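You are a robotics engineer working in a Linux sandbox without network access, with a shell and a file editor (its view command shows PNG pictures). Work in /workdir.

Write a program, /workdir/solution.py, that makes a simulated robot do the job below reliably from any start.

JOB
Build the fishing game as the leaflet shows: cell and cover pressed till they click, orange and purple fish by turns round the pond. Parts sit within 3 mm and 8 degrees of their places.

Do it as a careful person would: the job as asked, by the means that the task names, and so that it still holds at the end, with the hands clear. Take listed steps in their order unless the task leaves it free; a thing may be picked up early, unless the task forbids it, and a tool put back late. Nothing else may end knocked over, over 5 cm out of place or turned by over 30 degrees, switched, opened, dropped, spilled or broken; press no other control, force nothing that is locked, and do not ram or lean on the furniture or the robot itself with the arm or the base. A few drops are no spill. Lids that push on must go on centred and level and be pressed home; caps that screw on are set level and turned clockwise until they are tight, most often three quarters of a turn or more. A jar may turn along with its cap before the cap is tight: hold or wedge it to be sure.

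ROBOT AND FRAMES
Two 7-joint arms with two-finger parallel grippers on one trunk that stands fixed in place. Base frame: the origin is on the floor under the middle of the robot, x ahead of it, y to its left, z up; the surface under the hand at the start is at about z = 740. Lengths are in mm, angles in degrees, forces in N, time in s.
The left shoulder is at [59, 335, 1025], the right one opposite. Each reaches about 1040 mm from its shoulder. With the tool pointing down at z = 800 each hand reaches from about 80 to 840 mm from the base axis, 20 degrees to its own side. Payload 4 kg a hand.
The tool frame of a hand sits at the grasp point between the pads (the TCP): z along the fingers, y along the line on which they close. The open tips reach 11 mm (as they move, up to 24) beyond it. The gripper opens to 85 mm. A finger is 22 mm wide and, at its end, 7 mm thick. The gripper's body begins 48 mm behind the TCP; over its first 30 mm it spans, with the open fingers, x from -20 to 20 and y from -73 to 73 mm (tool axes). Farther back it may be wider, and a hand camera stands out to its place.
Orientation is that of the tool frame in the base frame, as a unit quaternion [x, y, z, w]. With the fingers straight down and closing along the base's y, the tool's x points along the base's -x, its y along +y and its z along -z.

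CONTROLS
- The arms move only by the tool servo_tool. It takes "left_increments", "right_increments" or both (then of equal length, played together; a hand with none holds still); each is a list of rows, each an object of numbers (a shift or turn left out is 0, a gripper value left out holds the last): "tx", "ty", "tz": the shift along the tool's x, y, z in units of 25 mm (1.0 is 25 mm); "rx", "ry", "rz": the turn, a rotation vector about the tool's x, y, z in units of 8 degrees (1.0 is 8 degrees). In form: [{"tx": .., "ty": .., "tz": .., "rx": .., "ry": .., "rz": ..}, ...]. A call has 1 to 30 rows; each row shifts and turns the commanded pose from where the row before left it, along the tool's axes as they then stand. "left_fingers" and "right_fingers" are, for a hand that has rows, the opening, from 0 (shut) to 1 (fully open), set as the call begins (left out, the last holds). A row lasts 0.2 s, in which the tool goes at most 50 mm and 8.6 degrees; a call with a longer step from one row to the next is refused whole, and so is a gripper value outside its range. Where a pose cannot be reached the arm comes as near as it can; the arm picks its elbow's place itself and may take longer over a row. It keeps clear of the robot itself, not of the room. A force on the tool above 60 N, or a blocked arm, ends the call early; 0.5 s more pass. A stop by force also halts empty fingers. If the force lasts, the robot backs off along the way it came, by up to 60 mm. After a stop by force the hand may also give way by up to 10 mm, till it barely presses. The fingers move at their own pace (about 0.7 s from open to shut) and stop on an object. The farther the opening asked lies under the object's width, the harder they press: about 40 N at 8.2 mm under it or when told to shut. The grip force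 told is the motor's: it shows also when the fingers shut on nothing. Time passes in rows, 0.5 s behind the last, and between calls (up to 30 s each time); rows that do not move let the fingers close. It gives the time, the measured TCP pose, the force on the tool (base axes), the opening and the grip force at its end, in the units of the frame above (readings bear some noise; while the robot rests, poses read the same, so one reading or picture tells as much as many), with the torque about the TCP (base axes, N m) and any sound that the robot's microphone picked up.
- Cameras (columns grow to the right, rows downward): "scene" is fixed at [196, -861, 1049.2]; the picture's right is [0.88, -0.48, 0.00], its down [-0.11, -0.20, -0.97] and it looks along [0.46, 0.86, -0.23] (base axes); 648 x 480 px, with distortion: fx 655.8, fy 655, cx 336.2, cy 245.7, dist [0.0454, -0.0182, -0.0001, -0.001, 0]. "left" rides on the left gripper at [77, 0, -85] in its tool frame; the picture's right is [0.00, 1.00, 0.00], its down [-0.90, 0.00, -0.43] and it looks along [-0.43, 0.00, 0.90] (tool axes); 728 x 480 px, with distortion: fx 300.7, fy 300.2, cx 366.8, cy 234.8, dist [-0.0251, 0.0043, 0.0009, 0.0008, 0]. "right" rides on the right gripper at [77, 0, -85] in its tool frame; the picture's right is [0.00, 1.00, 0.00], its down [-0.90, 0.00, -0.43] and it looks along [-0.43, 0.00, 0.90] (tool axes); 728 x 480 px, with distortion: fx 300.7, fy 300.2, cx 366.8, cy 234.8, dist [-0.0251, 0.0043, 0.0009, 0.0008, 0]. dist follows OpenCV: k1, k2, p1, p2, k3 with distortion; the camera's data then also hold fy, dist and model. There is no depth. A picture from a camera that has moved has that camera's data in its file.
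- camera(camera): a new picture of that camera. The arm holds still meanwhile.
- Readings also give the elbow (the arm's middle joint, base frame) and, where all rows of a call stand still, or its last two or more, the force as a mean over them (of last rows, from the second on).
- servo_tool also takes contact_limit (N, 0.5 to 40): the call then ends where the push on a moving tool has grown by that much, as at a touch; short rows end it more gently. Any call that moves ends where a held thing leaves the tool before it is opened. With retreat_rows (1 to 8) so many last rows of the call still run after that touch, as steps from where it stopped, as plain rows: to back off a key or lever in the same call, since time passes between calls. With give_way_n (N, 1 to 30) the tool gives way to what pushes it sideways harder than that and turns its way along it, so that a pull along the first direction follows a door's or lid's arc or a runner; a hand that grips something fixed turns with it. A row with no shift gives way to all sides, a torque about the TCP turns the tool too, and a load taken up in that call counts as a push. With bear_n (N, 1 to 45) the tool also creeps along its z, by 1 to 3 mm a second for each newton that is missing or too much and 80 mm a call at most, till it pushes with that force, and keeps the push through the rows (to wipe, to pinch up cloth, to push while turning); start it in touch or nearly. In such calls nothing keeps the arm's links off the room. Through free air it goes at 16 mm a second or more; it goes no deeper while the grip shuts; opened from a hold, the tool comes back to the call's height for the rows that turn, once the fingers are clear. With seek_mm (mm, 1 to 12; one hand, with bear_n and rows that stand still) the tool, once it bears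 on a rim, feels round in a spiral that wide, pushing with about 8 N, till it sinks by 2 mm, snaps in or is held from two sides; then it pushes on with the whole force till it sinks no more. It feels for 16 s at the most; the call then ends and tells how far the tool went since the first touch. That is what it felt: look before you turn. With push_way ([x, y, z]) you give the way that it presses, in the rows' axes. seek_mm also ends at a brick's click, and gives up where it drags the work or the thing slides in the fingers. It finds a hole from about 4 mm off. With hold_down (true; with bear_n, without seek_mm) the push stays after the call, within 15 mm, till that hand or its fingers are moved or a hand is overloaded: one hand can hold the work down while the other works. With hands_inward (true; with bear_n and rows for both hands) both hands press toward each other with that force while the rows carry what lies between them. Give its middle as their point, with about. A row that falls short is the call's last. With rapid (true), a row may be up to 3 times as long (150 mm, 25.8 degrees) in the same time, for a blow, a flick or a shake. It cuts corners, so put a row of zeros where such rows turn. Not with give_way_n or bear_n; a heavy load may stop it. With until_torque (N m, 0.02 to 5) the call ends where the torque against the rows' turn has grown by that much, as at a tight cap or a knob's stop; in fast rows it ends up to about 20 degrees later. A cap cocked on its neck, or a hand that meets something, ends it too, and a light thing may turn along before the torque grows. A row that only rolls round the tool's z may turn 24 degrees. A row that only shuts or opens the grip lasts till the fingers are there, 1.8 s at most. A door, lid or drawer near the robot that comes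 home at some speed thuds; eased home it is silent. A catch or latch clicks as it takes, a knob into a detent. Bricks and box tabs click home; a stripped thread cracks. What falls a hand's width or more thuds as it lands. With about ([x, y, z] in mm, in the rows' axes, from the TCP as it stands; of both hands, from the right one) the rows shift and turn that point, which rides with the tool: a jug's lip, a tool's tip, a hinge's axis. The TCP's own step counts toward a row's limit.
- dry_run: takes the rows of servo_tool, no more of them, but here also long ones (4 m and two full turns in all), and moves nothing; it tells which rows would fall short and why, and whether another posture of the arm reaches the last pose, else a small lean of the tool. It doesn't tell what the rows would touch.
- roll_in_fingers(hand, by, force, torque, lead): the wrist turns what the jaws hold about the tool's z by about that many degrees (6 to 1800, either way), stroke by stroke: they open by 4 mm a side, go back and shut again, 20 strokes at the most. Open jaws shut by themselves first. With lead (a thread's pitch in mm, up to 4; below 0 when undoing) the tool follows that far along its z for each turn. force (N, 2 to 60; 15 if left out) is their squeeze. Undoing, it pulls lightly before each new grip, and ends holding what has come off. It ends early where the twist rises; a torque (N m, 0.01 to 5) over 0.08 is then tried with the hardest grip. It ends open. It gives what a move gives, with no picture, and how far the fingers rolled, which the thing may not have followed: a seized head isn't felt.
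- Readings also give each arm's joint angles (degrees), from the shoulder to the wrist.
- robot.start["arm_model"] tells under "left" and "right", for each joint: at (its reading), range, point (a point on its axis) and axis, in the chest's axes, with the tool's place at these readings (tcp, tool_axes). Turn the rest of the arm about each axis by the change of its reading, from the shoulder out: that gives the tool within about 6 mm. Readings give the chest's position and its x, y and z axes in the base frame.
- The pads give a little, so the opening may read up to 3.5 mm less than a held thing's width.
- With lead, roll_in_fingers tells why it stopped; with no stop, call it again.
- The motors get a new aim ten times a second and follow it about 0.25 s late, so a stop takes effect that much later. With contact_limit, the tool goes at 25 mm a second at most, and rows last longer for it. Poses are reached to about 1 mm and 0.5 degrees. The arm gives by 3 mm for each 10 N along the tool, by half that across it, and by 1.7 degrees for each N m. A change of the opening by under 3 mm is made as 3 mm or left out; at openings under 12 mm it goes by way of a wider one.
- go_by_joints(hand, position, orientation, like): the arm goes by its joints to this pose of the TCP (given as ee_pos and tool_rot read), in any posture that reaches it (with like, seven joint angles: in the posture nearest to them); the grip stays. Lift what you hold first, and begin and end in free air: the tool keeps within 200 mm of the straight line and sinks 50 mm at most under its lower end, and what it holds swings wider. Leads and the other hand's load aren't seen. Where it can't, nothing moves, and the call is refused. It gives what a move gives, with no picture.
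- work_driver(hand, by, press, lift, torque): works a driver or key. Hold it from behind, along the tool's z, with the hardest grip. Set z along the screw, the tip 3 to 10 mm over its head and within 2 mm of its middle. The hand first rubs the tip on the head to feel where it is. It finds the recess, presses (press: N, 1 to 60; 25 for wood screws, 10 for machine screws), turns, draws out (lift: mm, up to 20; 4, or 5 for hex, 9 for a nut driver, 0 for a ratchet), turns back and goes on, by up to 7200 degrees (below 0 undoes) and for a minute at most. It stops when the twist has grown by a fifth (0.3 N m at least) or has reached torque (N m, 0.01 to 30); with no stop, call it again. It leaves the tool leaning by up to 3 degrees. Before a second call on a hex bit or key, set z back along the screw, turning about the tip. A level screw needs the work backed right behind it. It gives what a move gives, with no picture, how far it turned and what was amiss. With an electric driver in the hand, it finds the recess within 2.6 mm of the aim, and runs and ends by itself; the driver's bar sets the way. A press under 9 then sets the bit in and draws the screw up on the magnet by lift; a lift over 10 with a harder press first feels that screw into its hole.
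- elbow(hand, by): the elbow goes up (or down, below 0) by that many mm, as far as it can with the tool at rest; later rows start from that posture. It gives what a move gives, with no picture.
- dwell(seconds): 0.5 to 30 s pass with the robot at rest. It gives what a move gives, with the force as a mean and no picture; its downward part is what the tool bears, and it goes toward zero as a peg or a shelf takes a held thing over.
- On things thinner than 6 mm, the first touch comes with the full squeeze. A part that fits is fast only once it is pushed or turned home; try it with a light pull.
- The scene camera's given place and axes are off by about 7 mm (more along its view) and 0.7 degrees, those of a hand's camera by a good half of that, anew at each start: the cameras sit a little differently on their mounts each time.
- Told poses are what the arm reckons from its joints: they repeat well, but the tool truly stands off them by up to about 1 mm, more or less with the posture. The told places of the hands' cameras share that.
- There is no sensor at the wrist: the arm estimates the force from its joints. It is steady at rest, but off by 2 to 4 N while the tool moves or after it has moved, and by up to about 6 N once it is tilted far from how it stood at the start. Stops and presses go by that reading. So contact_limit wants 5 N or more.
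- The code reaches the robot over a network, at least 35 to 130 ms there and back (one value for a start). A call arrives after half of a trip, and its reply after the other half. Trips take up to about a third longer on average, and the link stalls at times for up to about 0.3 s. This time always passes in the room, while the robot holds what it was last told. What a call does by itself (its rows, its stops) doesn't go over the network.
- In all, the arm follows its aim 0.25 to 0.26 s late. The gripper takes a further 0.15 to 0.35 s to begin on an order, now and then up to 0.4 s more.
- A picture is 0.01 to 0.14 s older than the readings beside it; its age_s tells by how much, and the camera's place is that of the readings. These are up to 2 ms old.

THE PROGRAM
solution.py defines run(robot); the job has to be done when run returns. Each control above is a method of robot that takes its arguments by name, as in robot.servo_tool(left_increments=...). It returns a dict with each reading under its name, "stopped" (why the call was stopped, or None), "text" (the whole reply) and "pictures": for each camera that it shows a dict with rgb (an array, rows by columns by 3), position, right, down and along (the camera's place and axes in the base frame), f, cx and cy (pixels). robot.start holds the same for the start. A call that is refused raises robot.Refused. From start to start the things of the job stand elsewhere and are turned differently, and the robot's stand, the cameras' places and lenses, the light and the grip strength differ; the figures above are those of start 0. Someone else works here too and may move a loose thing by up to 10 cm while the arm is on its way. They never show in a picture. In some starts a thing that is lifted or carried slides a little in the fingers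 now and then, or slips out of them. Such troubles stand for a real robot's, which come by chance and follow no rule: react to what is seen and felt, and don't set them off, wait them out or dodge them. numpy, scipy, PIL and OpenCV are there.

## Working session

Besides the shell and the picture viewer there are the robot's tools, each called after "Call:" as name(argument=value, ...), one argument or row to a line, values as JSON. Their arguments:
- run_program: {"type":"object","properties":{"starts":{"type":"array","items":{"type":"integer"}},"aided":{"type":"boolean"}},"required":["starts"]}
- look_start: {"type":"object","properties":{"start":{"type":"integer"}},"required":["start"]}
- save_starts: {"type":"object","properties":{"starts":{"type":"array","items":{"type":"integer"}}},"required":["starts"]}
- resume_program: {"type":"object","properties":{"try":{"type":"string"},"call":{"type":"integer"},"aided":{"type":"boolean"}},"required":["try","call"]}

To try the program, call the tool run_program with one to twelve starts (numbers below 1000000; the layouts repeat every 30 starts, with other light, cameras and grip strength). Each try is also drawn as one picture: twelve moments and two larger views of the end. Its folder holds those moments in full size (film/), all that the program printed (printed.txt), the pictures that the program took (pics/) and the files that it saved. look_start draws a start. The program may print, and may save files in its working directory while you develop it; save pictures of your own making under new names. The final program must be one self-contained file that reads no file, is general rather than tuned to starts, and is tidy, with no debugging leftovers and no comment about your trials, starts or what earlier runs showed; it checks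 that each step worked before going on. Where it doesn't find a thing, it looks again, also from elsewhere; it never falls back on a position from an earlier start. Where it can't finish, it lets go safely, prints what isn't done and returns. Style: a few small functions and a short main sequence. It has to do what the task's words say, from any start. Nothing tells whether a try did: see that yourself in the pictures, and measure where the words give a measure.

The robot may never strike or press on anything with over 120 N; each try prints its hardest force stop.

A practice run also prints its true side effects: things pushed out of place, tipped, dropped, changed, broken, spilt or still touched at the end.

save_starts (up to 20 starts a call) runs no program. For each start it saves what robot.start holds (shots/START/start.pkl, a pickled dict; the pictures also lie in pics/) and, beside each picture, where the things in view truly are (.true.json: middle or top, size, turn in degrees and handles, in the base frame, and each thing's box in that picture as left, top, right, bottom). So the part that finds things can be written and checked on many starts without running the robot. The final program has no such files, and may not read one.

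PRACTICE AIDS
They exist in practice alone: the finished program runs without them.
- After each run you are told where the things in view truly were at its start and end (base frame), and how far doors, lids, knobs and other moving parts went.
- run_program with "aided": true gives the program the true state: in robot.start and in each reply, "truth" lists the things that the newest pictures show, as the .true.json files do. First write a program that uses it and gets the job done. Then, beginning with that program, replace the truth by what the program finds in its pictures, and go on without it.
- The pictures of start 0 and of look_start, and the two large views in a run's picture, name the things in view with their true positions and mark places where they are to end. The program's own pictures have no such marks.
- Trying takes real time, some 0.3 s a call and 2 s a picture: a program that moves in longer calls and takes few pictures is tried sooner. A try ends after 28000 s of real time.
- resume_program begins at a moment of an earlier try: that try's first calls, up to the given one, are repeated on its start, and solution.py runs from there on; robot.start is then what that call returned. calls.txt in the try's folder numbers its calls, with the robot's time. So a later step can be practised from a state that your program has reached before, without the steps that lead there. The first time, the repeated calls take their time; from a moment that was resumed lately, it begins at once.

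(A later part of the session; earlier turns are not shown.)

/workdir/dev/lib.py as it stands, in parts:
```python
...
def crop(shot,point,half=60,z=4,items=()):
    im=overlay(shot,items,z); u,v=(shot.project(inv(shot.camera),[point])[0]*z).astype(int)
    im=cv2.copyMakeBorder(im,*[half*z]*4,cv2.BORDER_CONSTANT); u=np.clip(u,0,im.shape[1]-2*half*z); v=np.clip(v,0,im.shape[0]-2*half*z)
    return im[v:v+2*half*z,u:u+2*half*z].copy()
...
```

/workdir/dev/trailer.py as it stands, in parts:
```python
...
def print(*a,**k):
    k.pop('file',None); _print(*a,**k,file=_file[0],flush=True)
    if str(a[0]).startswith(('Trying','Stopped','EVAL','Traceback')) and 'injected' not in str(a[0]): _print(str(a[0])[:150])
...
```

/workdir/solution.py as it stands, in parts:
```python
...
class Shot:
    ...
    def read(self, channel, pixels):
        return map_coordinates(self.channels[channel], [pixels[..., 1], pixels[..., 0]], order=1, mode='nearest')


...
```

Call:
run_program(
  starts=[1020,1051,1082,1113,1144,1175,1206,1237,1268,1299,1330,1361],
  aided=false,
)

```text
start 1020: the program ran to its end; ended at 669 s after 357 calls; force stops 0; side effects: none; picture: runs/023_start1020/film.png
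truly, at the start (base frame, mm): game tub middle [569.0, -133.0, 755.0], turned -108.0 degrees; game motor middle [494.0, -293.0, 748.0], turned -22.0 degrees; drive gear middle [497.0, -359.0, 747.0], turned -84.0 degrees; pond disc middle [582.0, 128.0, 754.0], turned -90.0 degrees; orange fish middle [730.0, 140.0, 759.0], turned -140.0 degrees; purple fish middle [730.0, 8.0, 759.0], turned -115.0 degrees; orange fish middle [730.0, 96.0, 759.0], turned -90.0 degrees; purple fish middle [730.0, -36.0, 759.0], turned -65.0 degrees; orange fish middle [730.0, 52.0, 759.0], turned -40.0 degrees; purple fish middle [730.0, -80.0, 759.0], turned -15.0 degrees; red cell middle [666.0, -439.0, 747.0], turned -115.0 degrees; motor cover middle [673.0, -319.0, 750.0], turned -92.0 degrees; black lever middle [575.0, 289.0, 763.0], turned -90.0 degrees; white plunger middle [575.0, 340.0, 757.0], turned 90.0 degrees; labelled cover middle [675.0, 315.0, 754.0], turned -90.0 degrees; open housing middle [615.0, 480.0, 754.0], turned -90.0 degrees
truly, at the end (base frame, mm): game tub middle [569.0, -133.0, 755.0], turned -107.0 degrees; game motor middle [537.0, -191.0, 754.0], turned -17.0 degrees; drive gear middle [555.0, -180.0, 759.0], turned -107.0 degrees; pond disc middle [578.0, -105.0, 766.0], turned -107.0 degrees; orange fish middle [548.0, -73.0, 761.0], turned -137.0 degrees; purple fish middle [535.0, -114.0, 761.0], turned -79.0 degrees; orange fish middle [565.0, -147.0, 761.0], turned -17.0 degrees; purple fish middle [608.0, -137.0, 761.0], turned 44.0 degrees; orange fish middle [622.0, -95.0, 761.0], turned 103.0 degrees; purple fish middle [592.0, -63.0, 761.0], turned 164.0 degrees; motor cover middle [548.0, -201.0, 760.0], turned -107.0 degrees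; fishing game leaflet middle [896.0, -96.0, 873.0], turned -85.0 degrees; black lever middle [575.0, 289.0, 763.0], turned -90.0 degrees; white plunger middle [575.0, 340.0, 757.0], turned 90.0 degrees; labelled cover middle [675.0, 315.0, 754.0], turned -90.0 degrees; open housing middle [615.0, 480.0, 754.0], turned -90.0 degrees
The game is built.

start 1051: the program ran to its end; ended at 601 s after 336 calls; force stops 0; side effects: none; picture: runs/023_start1051/film.png
truly, at the start (base frame, mm): game tub middle [589.0, -126.0, 755.0], turned -91.0 degrees; game motor middle [542.0, -259.0, 748.0], turned -5.0 degrees; drive gear middle [526.0, -356.0, 747.0], turned -91.0 degrees; pond disc middle [559.0, 140.0, 754.0], turned -72.0 degrees; orange fish middle [730.0, 140.0, 759.0], turned -140.0 degrees; purple fish middle [730.0, 8.0, 759.0], turned -115.0 degrees; orange fish middle [730.0, 96.0, 759.0], turned -90.0 degrees; purple fish middle [730.0, -36.0, 759.0], turned -65.0 degrees; orange fish middle [730.0, 52.0, 759.0], turned -40.0 degrees; purple fish middle [730.0, -80.0, 759.0], turned -15.0 degrees; red cell middle [574.0, -420.0, 747.0], turned -107.0 degrees; motor cover middle [680.0, -301.0, 750.0], turned -107.0 degrees; black lever middle [575.0, 289.0, 763.0], turned -90.0 degrees; white plunger middle [575.0, 340.0, 757.0], turned 90.0 degrees; labelled cover middle [675.0, 315.0, 754.0], turned -90.0 degrees; open housing middle [615.0, 480.0, 754.0], turned -90.0 degrees
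truly, at the end (base frame, mm): game tub middle [589.0, -126.0, 755.0], turned -91.0 degrees; game motor middle [575.0, -190.0, 754.0], turned -1.0 degrees; drive gear middle [589.0, -175.0, 759.0], turned -103.0 degrees; pond disc middle [590.0, -96.0, 766.0], turned -91.0 degrees; orange fish middle [552.0, -73.0, 761.0], turned -121.0 degrees; purple fish middle [551.0, -118.0, 761.0], turned -63.0 degrees; orange fish middle [589.0, -141.0, 761.0], turned 0.0 degrees; purple fish middle [628.0, -119.0, 761.0], turned 59.0 degrees; orange fish middle [628.0, -74.0, 761.0], turned 119.0 degrees; purple fish middle [591.0, -51.0, 761.0], turned -178.0 degrees; motor cover middle [588.0, -197.0, 760.0], turned -91.0 degrees; fishing game leaflet middle [900.0, -194.0, 873.0], turned -87.0 degrees; black lever middle [575.0, 289.0, 763.0], turned -90.0 degrees; white plunger middle [575.0, 340.0, 757.0], turned 90.0 degrees; labelled cover middle [675.0, 315.0, 754.0], turned -90.0 degrees; open housing middle [615.0, 480.0, 754.0], turned -90.0 degrees
The game is built.

start 1082: the program ran to its end; ended at 620 s after 341 calls; force stops 0; side effects: none; picture: runs/023_start1082/film.png
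truly, at the start (base frame, mm): game tub middle [591.0, -124.0, 755.0], turned -87.0 degrees; game motor middle [553.0, -275.0, 748.0], turned -12.0 degrees; drive gear middle [640.0, -278.0, 747.0], turned -97.0 degrees; pond disc middle [516.0, 126.0, 754.0], turned -80.0 degrees; orange fish middle [730.0, 140.0, 759.0], turned -140.0 degrees; purple fish middle [730.0, 8.0, 759.0], turned -115.0 degrees; orange fish middle [730.0, 96.0, 759.0], turned -90.0 degrees; purple fish middle [730.0, -36.0, 759.0], turned -65.0 degrees; orange fish middle [730.0, 52.0, 759.0], turned -40.0 degrees; purple fish middle [730.0, -80.0, 759.0], turned -15.0 degrees; red cell middle [480.0, -392.0, 747.0], turned -112.0 degrees; motor cover middle [664.0, -354.0, 750.0], turned -64.0 degrees; black lever middle [575.0, 289.0, 763.0], turned -90.0 degrees; white plunger middle [575.0, 340.0, 757.0], turned 90.0 degrees; labelled cover middle [675.0, 315.0, 754.0], turned -90.0 degrees; open housing middle [615.0, 480.0, 754.0], turned -90.0 degrees
truly, at the end (base frame, mm): game tub middle [591.0, -123.0, 755.0], turned -87.0 degrees; game motor middle [581.0, -188.0, 754.0], turned 3.0 degrees; drive gear middle [593.0, -172.0, 759.0], turned -111.0 degrees; pond disc middle [589.0, -93.0, 766.0], turned -87.0 degrees; orange fish middle [551.0, -74.0, 761.0], turned -115.0 degrees; purple fish middle [552.0, -117.0, 761.0], turned -58.0 degrees; orange fish middle [591.0, -137.0, 761.0], turned 5.0 degrees; purple fish middle [628.0, -114.0, 761.0], turned 63.0 degrees; orange fish middle [626.0, -69.0, 761.0], turned 125.0 degrees; purple fish middle [587.0, -49.0, 761.0], turned -176.0 degrees; motor cover middle [594.0, -194.0, 760.0], turned -87.0 degrees; fishing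 game leaflet middle [906.0, -8.0, 873.0], turned -91.0 degrees; black lever middle [575.0, 289.0, 763.0], turned -90.0 degrees; white plunger middle [575.0, 340.0, 757.0], turned 90.0 degrees; labelled cover middle [675.0, 315.0, 754.0], turned -90.0 degrees; open housing middle [615.0, 480.0, 754.0], turned -90.0 degrees
The game is built.

start 1113: the program ran to its end; ended at 1192 s after 602 calls; force stops 0; side effects: none; picture: runs/023_start1113/film.png
truly, at the start (base frame, mm): game tub middle [570.0, -117.0, 755.0], turned -72.0 degrees; game motor middle [572.0, -268.0, 748.0], turned -1.0 degrees; drive gear middle [447.0, -279.0, 747.0], turned -93.0 degrees; pond disc middle [531.0, 107.0, 754.0], turned -93.0 degrees; orange fish middle [730.0, 140.0, 759.0], turned -140.0 degrees; purple fish middle [730.0, 8.0, 759.0], turned -115.0 degrees; orange fish middle [730.0, 96.0, 759.0], turned -90.0 degrees; purple fish middle [730.0, -36.0, 759.0], turned -65.0 degrees; orange fish middle [730.0, 52.0, 759.0], turned -40.0 degrees; purple fish middle [730.0, -80.0, 759.0], turned -15.0 degrees; red cell middle [611.0, -410.0, 747.0], turned -76.0 degrees; motor cover middle [658.0, -299.0, 750.0], turned -96.0 degrees; black lever middle [575.0, 289.0, 763.0], turned -90.0 degrees; white plunger middle [575.0, 340.0, 757.0], turned 90.0 degrees; labelled cover middle [675.0, 315.0, 754.0], turned -90.0 degrees; open housing middle [615.0, 480.0, 754.0], turned -90.0 degrees
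truly, at the end (base frame, mm): game tub middle [570.0, -117.0, 755.0], turned -71.0 degrees; game motor middle [579.0, -184.0, 754.0], turned 18.0 degrees; drive gear middle [586.0, -164.0, 759.0], turned -3.0 degrees; pond disc middle [561.0, -89.0, 766.0], turned -71.0 degrees; orange fish middle [518.0, -81.0, 761.0], turned -101.0 degrees; purple fish middle [548.0, -47.0, 761.0], turned -163.0 degrees; orange fish middle [576.0, -131.0, 761.0], turned 19.0 degrees; purple fish middle [532.0, -122.0, 761.0], turned -41.0 degrees; orange fish middle [591.0, -56.0, 761.0], turned 139.0 degrees; purple fish middle [604.0, -97.0, 761.0], turned 79.0 degrees; motor cover middle [593.0, -184.0, 760.0], turned -71.0 degrees; fishing game leaflet middle [899.0, -183.0, 873.0], turned -92.0 degrees; white plunger middle [575.0, 340.0, 757.0], turned 90.0 degrees; black lever middle [575.0, 289.0, 763.0], turned -90.0 degrees; open housing middle [615.0, 480.0, 754.0], turned -90.0 degrees; labelled cover middle [675.0, 315.0, 754.0], turned -90.0 degrees
Trying again: stopped in row 8 (right hand): the held thing left the tool; the commanded pose is now the measured one.
Trying again: the gear is nowhere to be seen.
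Trying again: stopped in row 10 (right hand): the held thing left the tool; the commanded pose is now the measured one.
The game is built.

start 1144: the program ran to its end; ended at 708 s after 381 calls; force stops 0; side effects: none; picture: runs/023_start1144/film.png
truly, at the start (base frame, mm): game tub middle [588.0, -124.0, 755.0], turned -92.0 degrees; game motor middle [459.0, -237.0, 748.0], turned 8.0 degrees; drive gear middle [564.0, -303.0, 747.0], turned -87.0 degrees; pond disc middle [487.0, 91.0, 754.0], turned -91.0 degrees; orange fish middle [730.0, 140.0, 759.0], turned -140.0 degrees; purple fish middle [730.0, 8.0, 759.0], turned -115.0 degrees; orange fish middle [730.0, 96.0, 759.0], turned -90.0 degrees; purple fish middle [730.0, -36.0, 759.0], turned -65.0 degrees; orange fish middle [730.0, 52.0, 759.0], turned -40.0 degrees; purple fish middle [730.0, -80.0, 759.0], turned -15.0 degrees; red cell middle [502.0, -345.0, 747.0], turned -58.0 degrees; motor cover middle [681.0, -323.0, 750.0], turned -85.0 degrees; black lever middle [575.0, 289.0, 763.0], turned -90.0 degrees; white plunger middle [575.0, 340.0, 757.0], turned 90.0 degrees; labelled cover middle [675.0, 315.0, 754.0], turned -90.0 degrees
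truly, at the end (base frame, mm): game tub middle [588.0, -124.0, 755.0], turned -92.0 degrees; game motor middle [573.0, -189.0, 754.0], turned -2.0 degrees; drive gear middle [587.0, -174.0, 759.0], turned -103.0 degrees; pond disc middle [589.0, -94.0, 766.0], turned -92.0 degrees; orange fish middle [553.0, -72.0, 761.0], turned -122.0 degrees; purple fish middle [551.0, -115.0, 761.0], turned -63.0 degrees; orange fish middle [588.0, -138.0, 761.0], turned -1.0 degrees; purple fish middle [628.0, -117.0, 761.0], turned 58.0 degrees; orange fish middle [628.0, -73.0, 761.0], turned 122.0 degrees; purple fish middle [590.0, -50.0, 761.0], turned 180.0 degrees; red cell middle [588.0, -212.0, 754.0], turned -92.0 degrees; motor cover middle [586.0, -195.0, 760.0], turned -92.0 degrees; fishing game leaflet middle [899.0, -197.0, 873.0], turned -87.0 degrees; black lever middle [575.0, 289.0, 763.0], turned -90.0 degrees; white plunger middle [575.0, 340.0, 757.0], turned 90.0 degrees; labelled cover middle [675.0, 315.0, 754.0], turned -90.0 degrees
The game is built.

start 1175: the program ran to its end; ended at 671 s after 377 calls; force stops 0; side effects: none; picture: runs/023_start1175/film.png
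truly, at the start (base frame, mm): game tub middle [582.0, -134.0, 755.0], turned -74.0 degrees; game motor middle [668.0, -285.0, 748.0], turned -5.0 degrees; drive gear middle [611.0, -286.0, 747.0], turned -117.0 degrees; pond disc middle [601.0, 130.0, 754.0], turned -103.0 degrees; orange fish middle [730.0, 140.0, 759.0], turned -140.0 degrees; purple fish middle [730.0, 8.0, 759.0], turned -115.0 degrees; orange fish middle [730.0, 96.0, 759.0], turned -90.0 degrees; purple fish middle [730.0, -36.0, 759.0], turned -65.0 degrees; orange fish middle [730.0, 52.0, 759.0], turned -40.0 degrees; purple fish middle [730.0, -80.0, 759.0], turned -15.0 degrees; red cell middle [572.0, -433.0, 747.0], turned -105.0 degrees; motor cover middle [686.0, -353.0, 750.0], turned -98.0 degrees; black lever middle [575.0, 289.0, 763.0], turned -90.0 degrees; white plunger middle [575.0, 340.0, 757.0], turned 90.0 degrees; labelled cover middle [675.0, 315.0, 754.0], turned -90.0 degrees
truly, at the end (base frame, mm): game tub middle [582.0, -135.0, 755.0], turned -73.0 degrees; game motor middle [589.0, -202.0, 754.0], turned 16.0 degrees; drive gear middle [597.0, -182.0, 759.0], turned -117.0 degrees; pond disc middle [574.0, -107.0, 766.0], turned -133.0 degrees; orange fish middle [531.0, -96.0, 761.0], turned -102.0 degrees; purple fish middle [562.0, -64.0, 761.0], turned -165.0 degrees; orange fish middle [586.0, -149.0, 761.0], turned 15.0 degrees; purple fish middle [544.0, -138.0, 761.0], turned -42.0 degrees; orange fish middle [605.0, -75.0, 761.0], turned 135.0 degrees; purple fish middle [617.0, -116.0, 761.0], turned 79.0 degrees; red cell middle [610.0, -218.0, 754.0], turned -74.0 degrees; motor cover middle [603.0, -203.0, 760.0], turned -73.0 degrees; fishing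 game leaflet middle [893.0, -50.0, 873.0], turned -94.0 degrees; white plunger middle [575.0, 340.0, 757.0], turned 90.0 degrees; black lever middle [575.0, 289.0, 763.0], turned -90.0 degrees; open housing middle [615.0, 480.0, 754.0], turned -90.0 degrees
The game is built.

start 1206: the program ran to its end; ended at 647 s after 358 calls; force stops 0; side effects: none; picture: runs/023_start1206/film.png
truly, at the start (base frame, mm): game tub middle [584.0, -86.0, 755.0], turned -90.0 degrees; game motor middle [630.0, -325.0, 748.0], turned 8.0 degrees; drive gear middle [559.0, -381.0, 747.0], turned -66.0 degrees; pond disc middle [562.0, 124.0, 754.0], turned -106.0 degrees; orange fish middle [730.0, 140.0, 759.0], turned -140.0 degrees; purple fish middle [730.0, 8.0, 759.0], turned -115.0 degrees; orange fish middle [730.0, 96.0, 759.0], turned -90.0 degrees; purple fish middle [730.0, -36.0, 759.0], turned -65.0 degrees; orange fish middle [730.0, 52.0, 759.0], turned -40.0 degrees; purple fish middle [730.0, -80.0, 759.0], turned -15.0 degrees; red cell middle [637.0, -407.0, 747.0], turned -102.0 degrees; motor cover middle [689.0, -251.0, 750.0], turned -81.0 degrees; black lever middle [575.0, 289.0, 763.0], turned -90.0 degrees; white plunger middle [575.0, 340.0, 757.0], turned 90.0 degrees; labelled cover middle [675.0, 315.0, 754.0], turned -90.0 degrees; open housing middle [615.0, 480.0, 754.0], turned -90.0 degrees
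truly, at the end (base frame, mm): game tub middle [586.0, -83.0, 755.0], turned -91.0 degrees; drive gear middle [585.0, -132.0, 759.0], turned -69.0 degrees; pond disc middle [586.0, -53.0, 766.0], turned -91.0 degrees; orange fish middle [548.0, -30.0, 761.0], turned -120.0 degrees; purple fish middle [548.0, -74.0, 761.0], turned -64.0 degrees; orange fish middle [586.0, -97.0, 761.0], turned 0.0 degrees; purple fish middle [624.0, -75.0, 761.0], turned 57.0 degrees; orange fish middle [624.0, -32.0, 761.0], turned 119.0 degrees; purple fish middle [587.0, -8.0, 761.0], turned -179.0 degrees; motor cover middle [585.0, -154.0, 760.0], turned -91.0 degrees; black lever middle [575.0, 289.0, 763.0], turned -90.0 degrees; fishing game leaflet middle [887.0, -132.0, 873.0], turned -86.0 degrees; labelled cover middle [675.0, 315.0, 754.0], turned -90.0 degrees; white plunger middle [575.0, 340.0, 757.0], turned 90.0 degrees; open housing middle [615.0, 480.0, 754.0], turned -90.0 degrees
The game is built.

start 1237: the program ran to its end; ended at 626 s after 338 calls; force stops 0; side effects: none; picture: runs/023_start1237/film.png
truly, at the start (base frame, mm): game tub middle [601.0, -143.0, 755.0], turned -93.0 degrees; game motor middle [452.0, -196.0, 748.0], turned -11.0 degrees; drive gear middle [430.0, -251.0, 747.0], turned -72.0 degrees; pond disc middle [531.0, 100.0, 754.0], turned -99.0 degrees; orange fish middle [730.0, 140.0, 759.0], turned -140.0 degrees; purple fish middle [730.0, 8.0, 759.0], turned -115.0 degrees; orange fish middle [730.0, 96.0, 759.0], turned -90.0 degrees; purple fish middle [730.0, -36.0, 759.0], turned -65.0 degrees; orange fish middle [730.0, 52.0, 759.0], turned -40.0 degrees; purple fish middle [730.0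, -80.0, 759.0], turned -15.0 degrees; red cell middle [600.0, -383.0, 747.0], turned -69.0 degrees; motor cover middle [699.0, -317.0, 750.0], turned -64.0 degrees; black lever middle [575.0, 289.0, 763.0], turned -90.0 degrees; white plunger middle [575.0, 340.0, 757.0], turned 90.0 degrees; labelled cover middle [675.0, 315.0, 754.0], turned -90.0 degrees; open housing middle [615.0, 480.0, 754.0], turned -90.0 degrees
truly, at the end (base frame, mm): game tub middle [601.0, -142.0, 755.0], turned -93.0 degrees; game motor middle [585.0, -207.0, 754.0], turned -3.0 degrees; drive gear middle [599.0, -191.0, 759.0], turned -97.0 degrees; pond disc middle [603.0, -113.0, 766.0], turned -92.0 degrees; orange fish middle [565.0, -89.0, 761.0], turned -122.0 degrees; purple fish middle [564.0, -133.0, 761.0], turned -63.0 degrees; orange fish middle [601.0, -156.0, 761.0], turned -4.0 degrees; purple fish middle [640.0, -136.0, 761.0], turned 56.0 degrees; orange fish middle [642.0, -92.0, 761.0], turned 117.0 degrees; purple fish middle [605.0, -68.0, 761.0], turned 178.0 degrees; motor cover middle [598.0, -213.0, 760.0], turned -93.0 degrees; fishing game leaflet middle [886.0, -137.0, 873.0], turned -92.0 degrees; black lever middle [575.0, 289.0, 763.0], turned -90.0 degrees; white plunger middle [575.0, 340.0, 757.0], turned 90.0 degrees; labelled cover middle [675.0, 315.0, 754.0], turned -90.0 degrees; open housing middle [615.0, 480.0, 754.0], turned -90.0 degrees
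The game is built.

start 1268: the program ran to its end; ended at 707 s after 392 calls; force stops 0; side effects: none; picture: runs/023_start1268/film.png
truly, at the start (base frame, mm): game tub middle [587.0, -117.0, 755.0], turned -61.0 degrees; game motor middle [612.0, -321.0, 748.0], turned -20.0 degrees; drive gear middle [618.0, -378.0, 747.0], turned -86.0 degrees; pond disc middle [604.0, 102.0, 754.0], turned -96.0 degrees; orange fish middle [730.0, 140.0, 759.0], turned -140.0 degrees; purple fish middle [730.0, 8.0, 759.0], turned -115.0 degrees; orange fish middle [730.0, 96.0, 759.0], turned -90.0 degrees; purple fish middle [730.0, -36.0, 759.0], turned -65.0 degrees; orange fish middle [730.0, 52.0, 759.0], turned -40.0 degrees; purple fish middle [730.0, -80.0, 759.0], turned -15.0 degrees; red cell middle [492.0, -321.0, 747.0], turned -49.0 degrees; motor cover middle [709.0, -330.0, 750.0], turned -104.0 degrees; black lever middle [575.0, 289.0, 763.0], turned -90.0 degrees; white plunger middle [575.0, 340.0, 757.0], turned 90.0 degrees; fishing game leaflet middle [881.0, -136.0, 873.0], turned -93.0 degrees; labelled cover middle [675.0, 315.0, 754.0], turned -90.0 degrees
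truly, at the end (base frame, mm): game tub middle [589.0, -118.0, 755.0], turned -61.0 degrees; game motor middle [609.0, -182.0, 754.0], turned 29.0 degrees; drive gear middle [613.0, -161.0, 759.0], turned -68.0 degrees; pond disc middle [575.0, -92.0, 766.0], turned -120.0 degrees; orange fish middle [530.0, -92.0, 761.0], turned -90.0 degrees; purple fish middle [553.0, -54.0, 761.0], turned -152.0 degrees; orange fish middle [597.0, -54.0, 761.0], turned 149.0 degrees; purple fish middle [553.0, -130.0, 761.0], turned -31.0 degrees; orange fish middle [596.0, -130.0, 761.0], turned 28.0 degrees; purple fish middle [620.0, -92.0, 761.0], turned 91.0 degrees; red cell middle [634.0, -193.0, 754.0], turned -61.0 degrees; motor cover middle [624.0, -180.0, 760.0], turned -61.0 degrees; fishing game leaflet middle [881.0, -136.0, 873.0], turned -93.0 degrees; white plunger middle [575.0, 340.0, 757.0], turned 90.0 degrees; black lever middle [575.0, 289.0, 763.0], turned -90.0 degrees; open housing middle [615.0, 480.0, 754.0], turned -90.0 degrees
The game is built.

start 1299: the program ran to its end; ended at 613 s after 346 calls; force stops 0; side effects: none; picture: runs/023_start1299/film.png
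truly, at the start (base frame, mm): game tub middle [591.0, -142.0, 755.0], turned -87.0 degrees; game motor middle [567.0, -285.0, 748.0], turned -20.0 degrees; drive gear middle [450.0, -260.0, 747.0], turned -89.0 degrees; pond disc middle [514.0, 78.0, 754.0], turned -57.0 degrees; orange fish middle [730.0, 140.0, 759.0], turned -140.0 degrees; purple fish middle [730.0, 8.0, 759.0], turned -115.0 degrees; orange fish middle [730.0, 96.0, 759.0], turned -90.0 degrees; purple fish middle [730.0, -36.0, 759.0], turned -65.0 degrees; orange fish middle [730.0, 52.0, 759.0], turned -40.0 degrees; purple fish middle [730.0, -80.0, 759.0], turned -15.0 degrees; red cell middle [475.0, -313.0, 747.0], turned -107.0 degrees; motor cover middle [679.0, -302.0, 750.0], turned -87.0 degrees; black lever middle [575.0, 289.0, 763.0], turned -90.0 degrees; white plunger middle [575.0, 340.0, 757.0], turned 90.0 degrees; labelled cover middle [675.0, 315.0, 754.0], turned -90.0 degrees; open housing middle [615.0, 480.0, 754.0], turned -90.0 degrees
truly, at the end (base frame, mm): game tub middle [591.0, -82.0, 755.0], turned -84.0 degrees; drive gear middle [597.0, -130.0, 759.0], turned -106.0 degrees; pond disc middle [588.0, -52.0, 766.0], turned -84.0 degrees; orange fish middle [549.0, -35.0, 761.0], turned -114.0 degrees; purple fish middle [584.0, -9.0, 761.0], turned -170.0 degrees; orange fish middle [592.0, -97.0, 761.0], turned 7.0 degrees; purple fish middle [553.0, -79.0, 761.0], turned -54.0 degrees; orange fish middle [624.0, -28.0, 761.0], turned 125.0 degrees; purple fish middle [629.0, -71.0, 761.0], turned 67.0 degrees; motor cover middle [599.0, -152.0, 760.0], turned -84.0 degrees; fishing game leaflet middle [869.0, -185.0, 873.0], turned -93.0 degrees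; white plunger middle [575.0, 340.0, 757.0], turned 90.0 degrees; black lever middle [575.0, 289.0, 763.0], turned -90.0 degrees; open housing middle [615.0, 480.0, 754.0], turned -90.0 degrees; labelled cover middle [675.0, 315.0, 754.0], turned -90.0 degrees
The game is built.

start 1330: the program ran to its end; ended at 735 s after 417 calls; force stops 0; side effects: none; picture: runs/023_start1330/film.png
truly, at the start (base frame, mm): game tub middle [598.0, -141.0, 755.0], turned -83.0 degrees; game motor middle [465.0, -251.0, 748.0], turned 10.0 degrees; drive gear middle [516.0, -330.0, 747.0], turned -65.0 degrees; pond disc middle [522.0, 68.0, 754.0], turned -66.0 degrees; orange fish middle [730.0, 140.0, 759.0], turned -140.0 degrees; purple fish middle [730.0, 8.0, 759.0], turned -115.0 degrees; orange fish middle [730.0, 96.0, 759.0], turned -90.0 degrees; purple fish middle [730.0, -36.0, 759.0], turned -65.0 degrees; orange fish middle [730.0, 52.0, 759.0], turned -40.0 degrees; purple fish middle [730.0, -80.0, 759.0], turned -15.0 degrees; red cell middle [570.0, -436.0, 747.0], turned -105.0 degrees; motor cover middle [672.0, -329.0, 750.0], turned -75.0 degrees; black lever middle [575.0, 289.0, 763.0], turned -90.0 degrees; white plunger middle [575.0, 340.0, 757.0], turned 90.0 degrees; labelled cover middle [675.0, 315.0, 754.0], turned -90.0 degrees
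truly, at the end (base frame, mm): game tub middle [599.0, -143.0, 755.0], turned -83.0 degrees; game motor middle [593.0, -210.0, 754.0], turned 7.0 degrees; drive gear middle [605.0, -192.0, 759.0], turned -57.0 degrees; pond disc middle [596.0, -114.0, 766.0], turned -83.0 degrees; orange fish middle [555.0, -97.0, 761.0], turned -113.0 degrees; purple fish middle [590.0, -71.0, 761.0], turned -173.0 degrees; orange fish middle [601.0, -157.0, 761.0], turned 6.0 degrees; purple fish middle [561.0, -140.0, 761.0], turned -53.0 degrees; orange fish middle [631.0, -87.0, 761.0], turned 127.0 degrees; purple fish middle [637.0, -130.0, 761.0], turned 69.0 degrees; motor cover middle [608.0, -214.0, 760.0], turned -83.0 degrees; fishing game leaflet middle [882.0, -233.0, 873.0], turned -90.0 degrees; white plunger middle [575.0, 340.0, 757.0], turned 90.0 degrees; black lever middle [575.0, 289.0, 763.0], turned -90.0 degrees; open housing middle [615.0, 480.0, 754.0], turned -90.0 degrees; labelled cover middle [675.0, 315.0, 754.0], turned -90.0 degrees
Trying again: the gear is no longer where it was.
Trying again: the orange fish does not go into its seat.
The game is built.

start 1361: the program ran to its end; ended at 631 s after 355 calls; force stops 0; side effects: none; picture: runs/023_start1361/film.png
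truly, at the start (base frame, mm): game tub middle [572.0, -116.0, 755.0], turned -122.0 degrees; game motor middle [547.0, -284.0, 748.0], turned 20.0 degrees; drive gear middle [600.0, -358.0, 747.0], turned -56.0 degrees; pond disc middle [548.0, 125.0, 754.0], turned -76.0 degrees; orange fish middle [730.0, 140.0, 759.0], turned -140.0 degrees; purple fish middle [730.0, 8.0, 759.0], turned -115.0 degrees; orange fish middle [730.0, 96.0, 759.0], turned -90.0 degrees; purple fish middle [730.0, -36.0, 759.0], turned -65.0 degrees; orange fish middle [730.0, 52.0, 759.0], turned -40.0 degrees; purple fish middle [730.0, -80.0, 759.0], turned -15.0 degrees; red cell middle [596.0, -429.0, 747.0], turned -82.0 degrees; motor cover middle [738.0, -338.0, 750.0], turned -124.0 degrees; black lever middle [575.0, 289.0, 763.0], turned -90.0 degrees; white plunger middle [575.0, 340.0, 757.0], turned 90.0 degrees; labelled cover middle [675.0, 315.0, 754.0], turned -90.0 degrees
truly, at the end (base frame, mm): game tub middle [572.0, -116.0, 755.0], turned -122.0 degrees; game motor middle [526.0, -164.0, 754.0], turned -31.0 degrees; drive gear middle [547.0, -158.0, 759.0], turned -161.0 degrees; pond disc middle [588.0, -91.0, 766.0], turned -62.0 degrees; orange fish middle [567.0, -52.0, 761.0], turned -151.0 degrees; purple fish middle [544.0, -90.0, 761.0], turned -94.0 degrees; orange fish middle [564.0, -129.0, 761.0], turned -30.0 degrees; purple fish middle [610.0, -130.0, 761.0], turned 28.0 degrees; orange fish middle [632.0, -93.0, 761.0], turned 88.0 degrees; purple fish middle [611.0, -54.0, 761.0], turned 151.0 degrees; red cell middle [528.0, -192.0, 754.0], turned -122.0 degrees; motor cover middle [535.0, -176.0, 760.0], turned -122.0 degrees; fishing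 game leaflet middle [885.0, -37.0, 873.0], turned -94.0 degrees; black lever middle [575.0, 289.0, 763.0], turned -90.0 degrees; white plunger middle [575.0, 340.0, 757.0], turned 90.0 degrees; labelled cover middle [675.0, 315.0, 754.0], turned -90.0 degrees
Trying again: the gear is no longer where it was.
The game is built.
```

```bash
cd /workdir; cmp solution.py dev/final_v1.py && echo same; ls runs | tail -15; ls runs/023_start1113 runs/023_start1113/film; cat runs/023_start1113/printed.txt | head -50
```

```text
same
022_start503
022_start534
022_start565
023_start1020
023_start1051
023_start1082
023_start1113
023_start1144
023_start1175
023_start1206
023_start1237
023_start1268
023_start1299
023_start1330
023_start1361
runs/023_start1113:
calls.txt
film
film.png
pics
printed.txt
solution.py

runs/023_start1113/film:
00_0s.png
01_54s.png
02_95s.png
03_141s.png
04_209s.png
05_292s.png
06_368s.png
07_508s.png
08_706s.png
09_872s.png
10_1028s.png
11_1192s.png
Trying again: stopped in row 8 (right hand): the held thing left the tool; the commanded pose is now the measured one.
Trying again: the gear is nowhere to be seen.
Trying again: stopped in row 10 (right hand): the held thing left the tool; the commanded pose is now the measured one.
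The game is built.
```

View /workdir/runs/023_start1113/film.png

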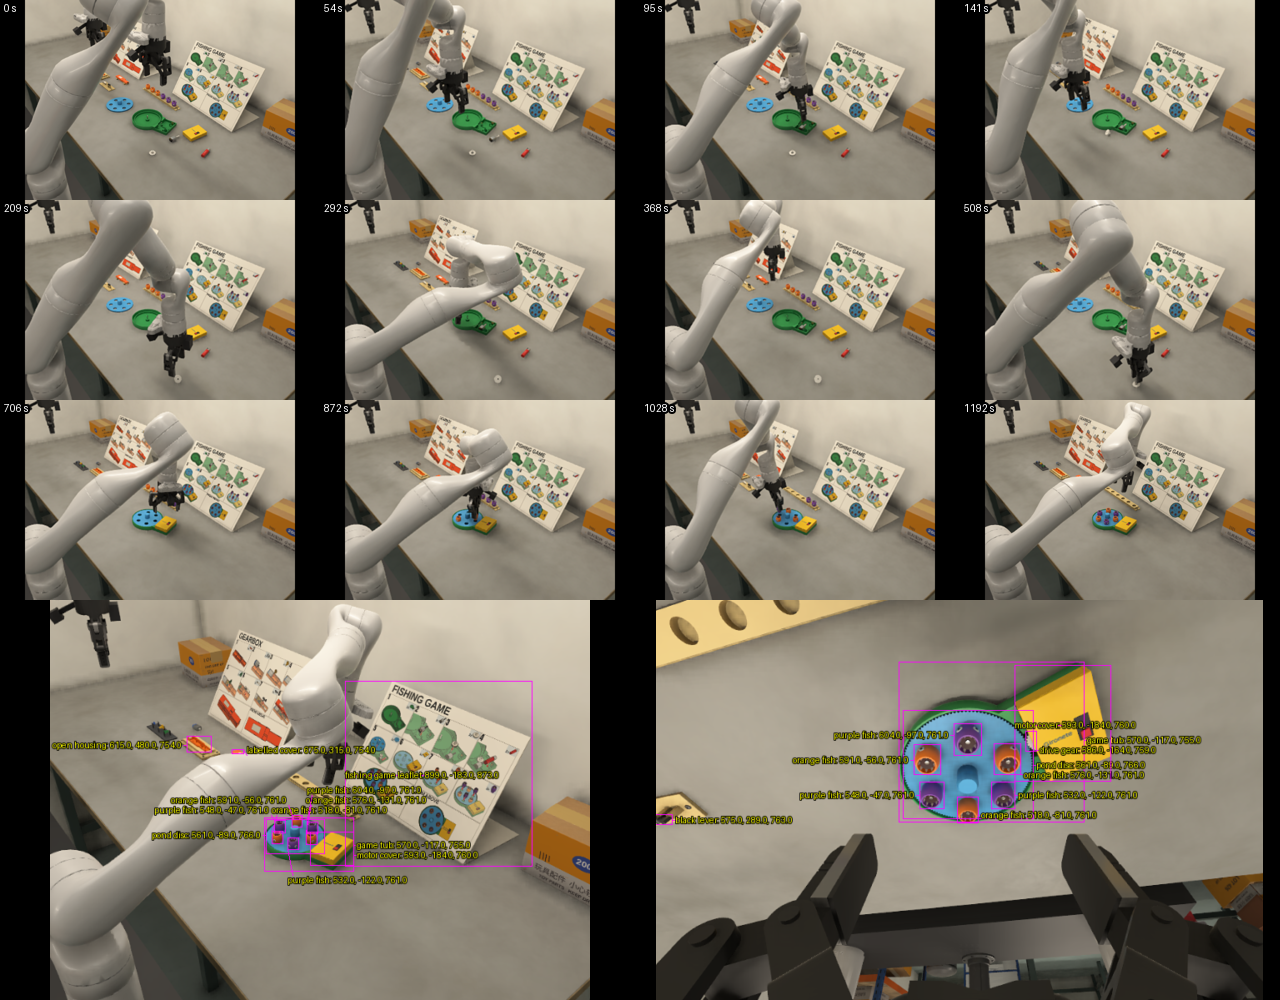

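View /workdir/runs/023_start1299/film.png

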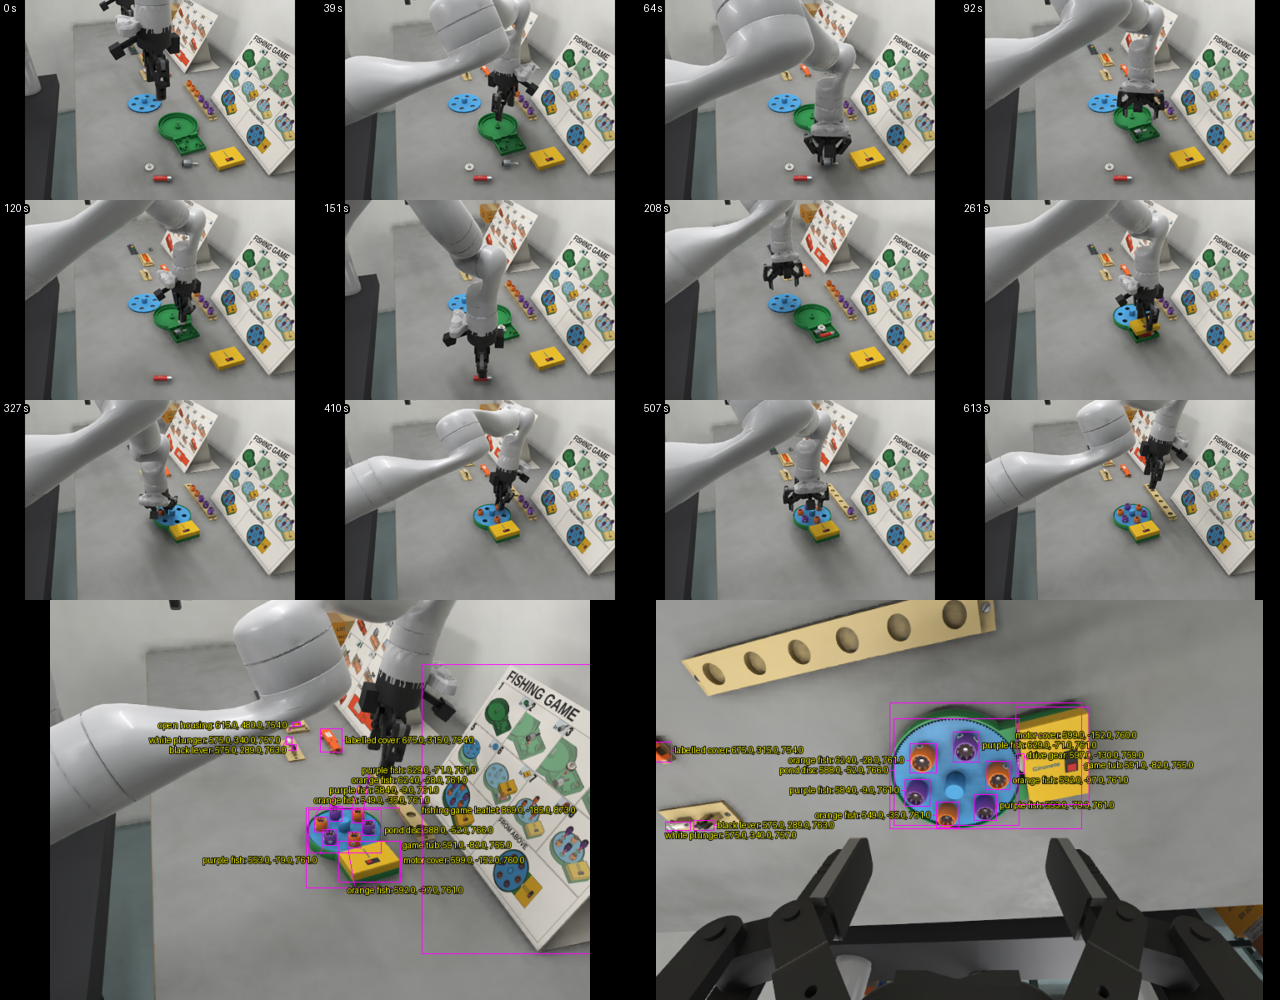

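```bash
cd /workdir; for d in runs/023_*; do echo "== $d $(wc -l < $d/calls.txt) calls, clicks: $(grep -ci click $d/calls.txt)"; cat $d/printed.txt; cmp $d/solution.py solution.py; done; head -5 runs/023_start1113/calls.txt; ls dev
```

```text
== runs/023_start1020 357 calls, clicks: 0
The game is built.
== runs/023_start1051 336 calls, clicks: 0
The game is built.
== runs/023_start1082 341 calls, clicks: 0
The game is built.
== runs/023_start1113 600 calls, clicks: 0
Trying again: stopped in row 8 (right hand): the held thing left the tool; the commanded pose is now the measured one.
Trying again: the gear is nowhere to be seen.
Trying again: stopped in row 10 (right hand): the held thing left the tool; the commanded pose is now the measured one.
The game is built.
== runs/023_start1144 380 calls, clicks: 0
The game is built.
== runs/023_start1175 376 calls, clicks: 0
The game is built.
== runs/023_start1206 357 calls, clicks: 0
The game is built.
== runs/023_start1237 337 calls, clicks: 0
The game is built.
== runs/023_start1268 392 calls, clicks: 0
The game is built.
== runs/023_start1299 346 calls, clicks: 0
The game is built.
== runs/023_start1330 417 calls, clicks: 0
Trying again: the gear is no longer where it was.
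Trying again: the orange fish does not go into its seat.
The game is built.
== runs/023_start1361 354 calls, clicks: 0
Trying again: the gear is no longer where it was.
The game is built.
1 0.1 s camera
2 3.6 s servo_tool
3 5.2 s servo_tool
4 6.7 s servo_tool
5 8.4 s servo_tool
dbg_draw.py
drops.py
drops_motor.py
e1.py
explore2.py
final_v1.py
g1.pkl
g1.py
g2.py
g2b.py
g3.py
g4.py
g5.py
lib.py
lib0.py
mk.sh
motors.pkl
motors2.pkl
old1
p1_geometry.py
p2_parts.py
p3_vision.py
p4_hand.py
p5_find.py
p6_build.py
sub.py
t1.py
t10.py
t11.py
t12.py
t13.py
t14.py
t15.py
t16.py
t17.py
t18.py
t18b.py
t19.py
t2.py
t20.py
t21.py
t22.py
t23.py
t24.py
t25.py
t26.py
t27.py
t28.py
t29.py
t3.py
t30.py
t31.py
t32.py
t33.py
t34.py
t35.py
t4.py
t5.py
t6.py
t7.py
t8.py
t9.py
t_cal.py
t_cal2.py
t_pads.py
trailer.py
v0.py
x1.py
x2.py
```

```bash
cd /workdir; grep -n -i "click" solution.py; echo; sed -n '/^def run/,$p' solution.py; python3 -c "import ast;ast.parse(open('solution.py').read());print('parses')"
```

```text
521:        self.mount, self.clicked = NOMINAL_MOUNT, False
529:        self.clicked |= any(sound in str(reply.get('heard')) for sound in ('snap', 'click'))
1023:    """Presses a part with the shut fingertips, harder and harder until it clicks."""
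1031:        if not hand.clicked:
1041:        near = np.hypot(x, y) < 2.3 and abs(z) < 2 + part.proud * (not bench.hand.clicked)
1055:        bench.hand.clicked = False
1057:    elif part.proud and not bench.hand.clicked:
1108:    bench.last, bench.blocked, bench.hand.clicked = last, [], False

def run(robot):
    bench = Bench(Hand(robot, 'right'))
    try:
        get_ready(bench)
        persist(bench, calibrate)
        for part, seats in STEPS:
            install(bench, part, seats)
        recheck_fish(bench)
        print('The game is built.')
    except (Trouble, robot.Refused) as reason:
        missing = Counter(part.name for part, _ in STEPS) - Counter(part.name for part, _ in bench.fitted)
        print(f'Stopped: {reason}. Not fitted: {", ".join(missing.elements())}.')
    with suppress(Trouble, robot.Refused):
        persist(bench, stand_clear)
parses
```

```bash
cd /workdir; python3 - <<'E'
from PIL import Image
import glob
fs=sorted(glob.glob('runs/023_start1299/film/*.png'))[:4]
ims=[Image.open(f).convert('RGB') for f in fs]
w,h=ims[0].size
o=Image.new('RGB',(2*w,2*h))
for i,im in enumerate(ims): o.paste(im,((i%2)*w,(i//2)*h))
o.save('/tmp/t1299.png')
ds=sorted(glob.glob('runs/023_start*'))
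o=Image.new('RGB',(4*400,3*300))
for i,d in enumerate(ds):
    im=Image.open(d+'/film.png').convert('RGB').crop((790,620,1190,920))
    o.paste(im,((i%4)*400,(i//4)*300))
o.save('/tmp/ends.png'); print(fs,ds)
E
```

```text
['runs/023_start1299/film/00_0s.png', 'runs/023_start1299/film/01_39s.png', 'runs/023_start1299/film/02_64s.png', 'runs/023_start1299/film/03_92s.png'] ['runs/023_start1020', 'runs/023_start1051', 'runs/023_start1082', 'runs/023_start1113', 'runs/023_start1144', 'runs/023_start1175', 'runs/023_start1206', 'runs/023_start1237', 'runs/023_start1268', 'runs/023_start1299', 'runs/023_start1330', 'runs/023_start1361']
```

```bash
cd /workdir; sed -n 1018,1122p solution.py
```

```text
    pick(bench, part, *grip)
    set_down(bench, goal)


def press(bench, part, seat):
    """Presses a part with the shut fingertips, harder and harder until it clicks."""
    hand, button = bench.hand, seat @ part.button @ shift(z=-tip_reach(0))
    bench.go(shift(z=part.proud + 12) @ bench.tub @ button, 0)
    hand.set_gap(0)
    track_tub(bench, [hand.shoot()], [(part, bench.tub @ seat)])
    hand.move(shift(z=part.proud + 4) @ bench.tub @ button, pace=3, rest=1)
    hand.move(bench.tub @ button, pace=2, contact_limit=6)
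    for force in (12, 22, 32, 42):
        if not hand.clicked:
            hand.servo([{}] * 7, bear_n=force)
    hand.move(shift(z=25) @ hand.pose, pace=10)


def sits_in(bench, part, pose, seat):
    """Whether a part lies true in its seat, or as high over it as it does before it is pressed."""
    for twin in part.twins:
        off = inv(bench.tub @ seat) @ pose @ twin
        x, y, z = apply(off, part.middle) - part.middle
        near = np.hypot(x, y) < 2.3 and abs(z) < 2 + part.proud * (not bench.hand.clicked)
        if near and abs(yaw_of(off)) < min(4.5, 300 / part.size) and tilt_of(off) < min(6.5, 300 / part.size):
            return True
    return False


def advance(bench, part, seats):
    """Looks how the part lies and does the next thing that it needs; tells whether it is fitted."""
    pose = find(bench, part)
    if part is DISC:    # any of its holes may face the motor: the nearest will do
        pose = pose @ turn(z=60 * round((yaw_of(bench.tub) - yaw_of(pose)) / 60))
    bench.last = inv(bench.tub) @ pose
    seat = next((seat for seat in seats if sits_in(bench, part, pose, seat)), None)
    if seat is None:
        bench.hand.clicked = False
        carry(bench, part, pose, seats)
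    elif part.proud and not bench.hand.clicked:
        press(bench, part, seat)
    else:
        bench.fitted.append((part, seat))
        return True


def empty_hand(bench):
    """After trouble: notes where a part has left the fingers, or sets it down if they still hold it."""
    hand, load = bench.hand, bench.load
    hand.move(shift(z=20) @ hand.pose, pace=8, rest=3)
    if load and hand.gap > load.width - 6:
        set_down(bench, resting(bench, load.part, turn(*rotation_of(hand.pose @ load.pose))))
    elif load:
        pose = levelled(load.part, hand.pose @ load.pose)
        bench.last, bench.load = inv(bench.tub) @ shift(z=bench.table - pose[2, 3]) @ pose, None


def persist(bench, step, *arguments):
    """Repeats a step until it tells that it is done, recovering from trouble on the way."""
    trouble = None
    for _ in range(20):
        try:
            if trouble:
                empty_hand(bench)
            trouble = None
            bench.hand.flip_wrist()
            if step(bench, *arguments):
                return
        except Trouble as error:
            trouble = error
            print(f'Trying again: {trouble}.')
    raise trouble or Trouble('a part does not go home')


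# ---------------------------------------------------------------- the job

STEPS = [(part, [part.seat]) for part in (MOTOR, GEAR, CELL, DISC, COVER)]
STEPS += [(fish, [DISC.seat @ hole @ fish.seat for hole in HOLES[first::2]])
          for first, fish in enumerate(FISH) for _ in range(3)]


def get_ready(bench):
    """Takes a first measure of the right camera's mount, and parks the left hand out of the way."""
    bench.hand.mount = mount_from_pads(bench.hand.shoot())
    Hand(bench.hand.robot, 'left').move(shift(380, 420, 1080) @ pointing_down(-20))


def install(bench, part, seats, last=None):
    """Fits the part to one of the seats that are still free."""
    taken = [seat for other, seat in bench.fitted if other is part]
    bench.last, bench.blocked, bench.hand.clicked = last, [], False
    persist(bench, advance, part, [seat for seat in seats if all(apart(seat, other) > 1 for other in taken)])


def recheck_fish(bench):
    """Looks at each fish once more, and sets it right if it was nudged while the others were fitted."""
    for fish, seat in [(part, seat) for part, seat in bench.fitted if part in FISH]:
        bench.fitted = [(part, other) for part, other in bench.fitted if other is not seat]
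        install(bench, fish, [seat], last=seat)


def stand_clear(bench):
    empty_hand(bench)
    return not bench.hand.move(raised(bench.hand.pose, bench.table + 170))
```

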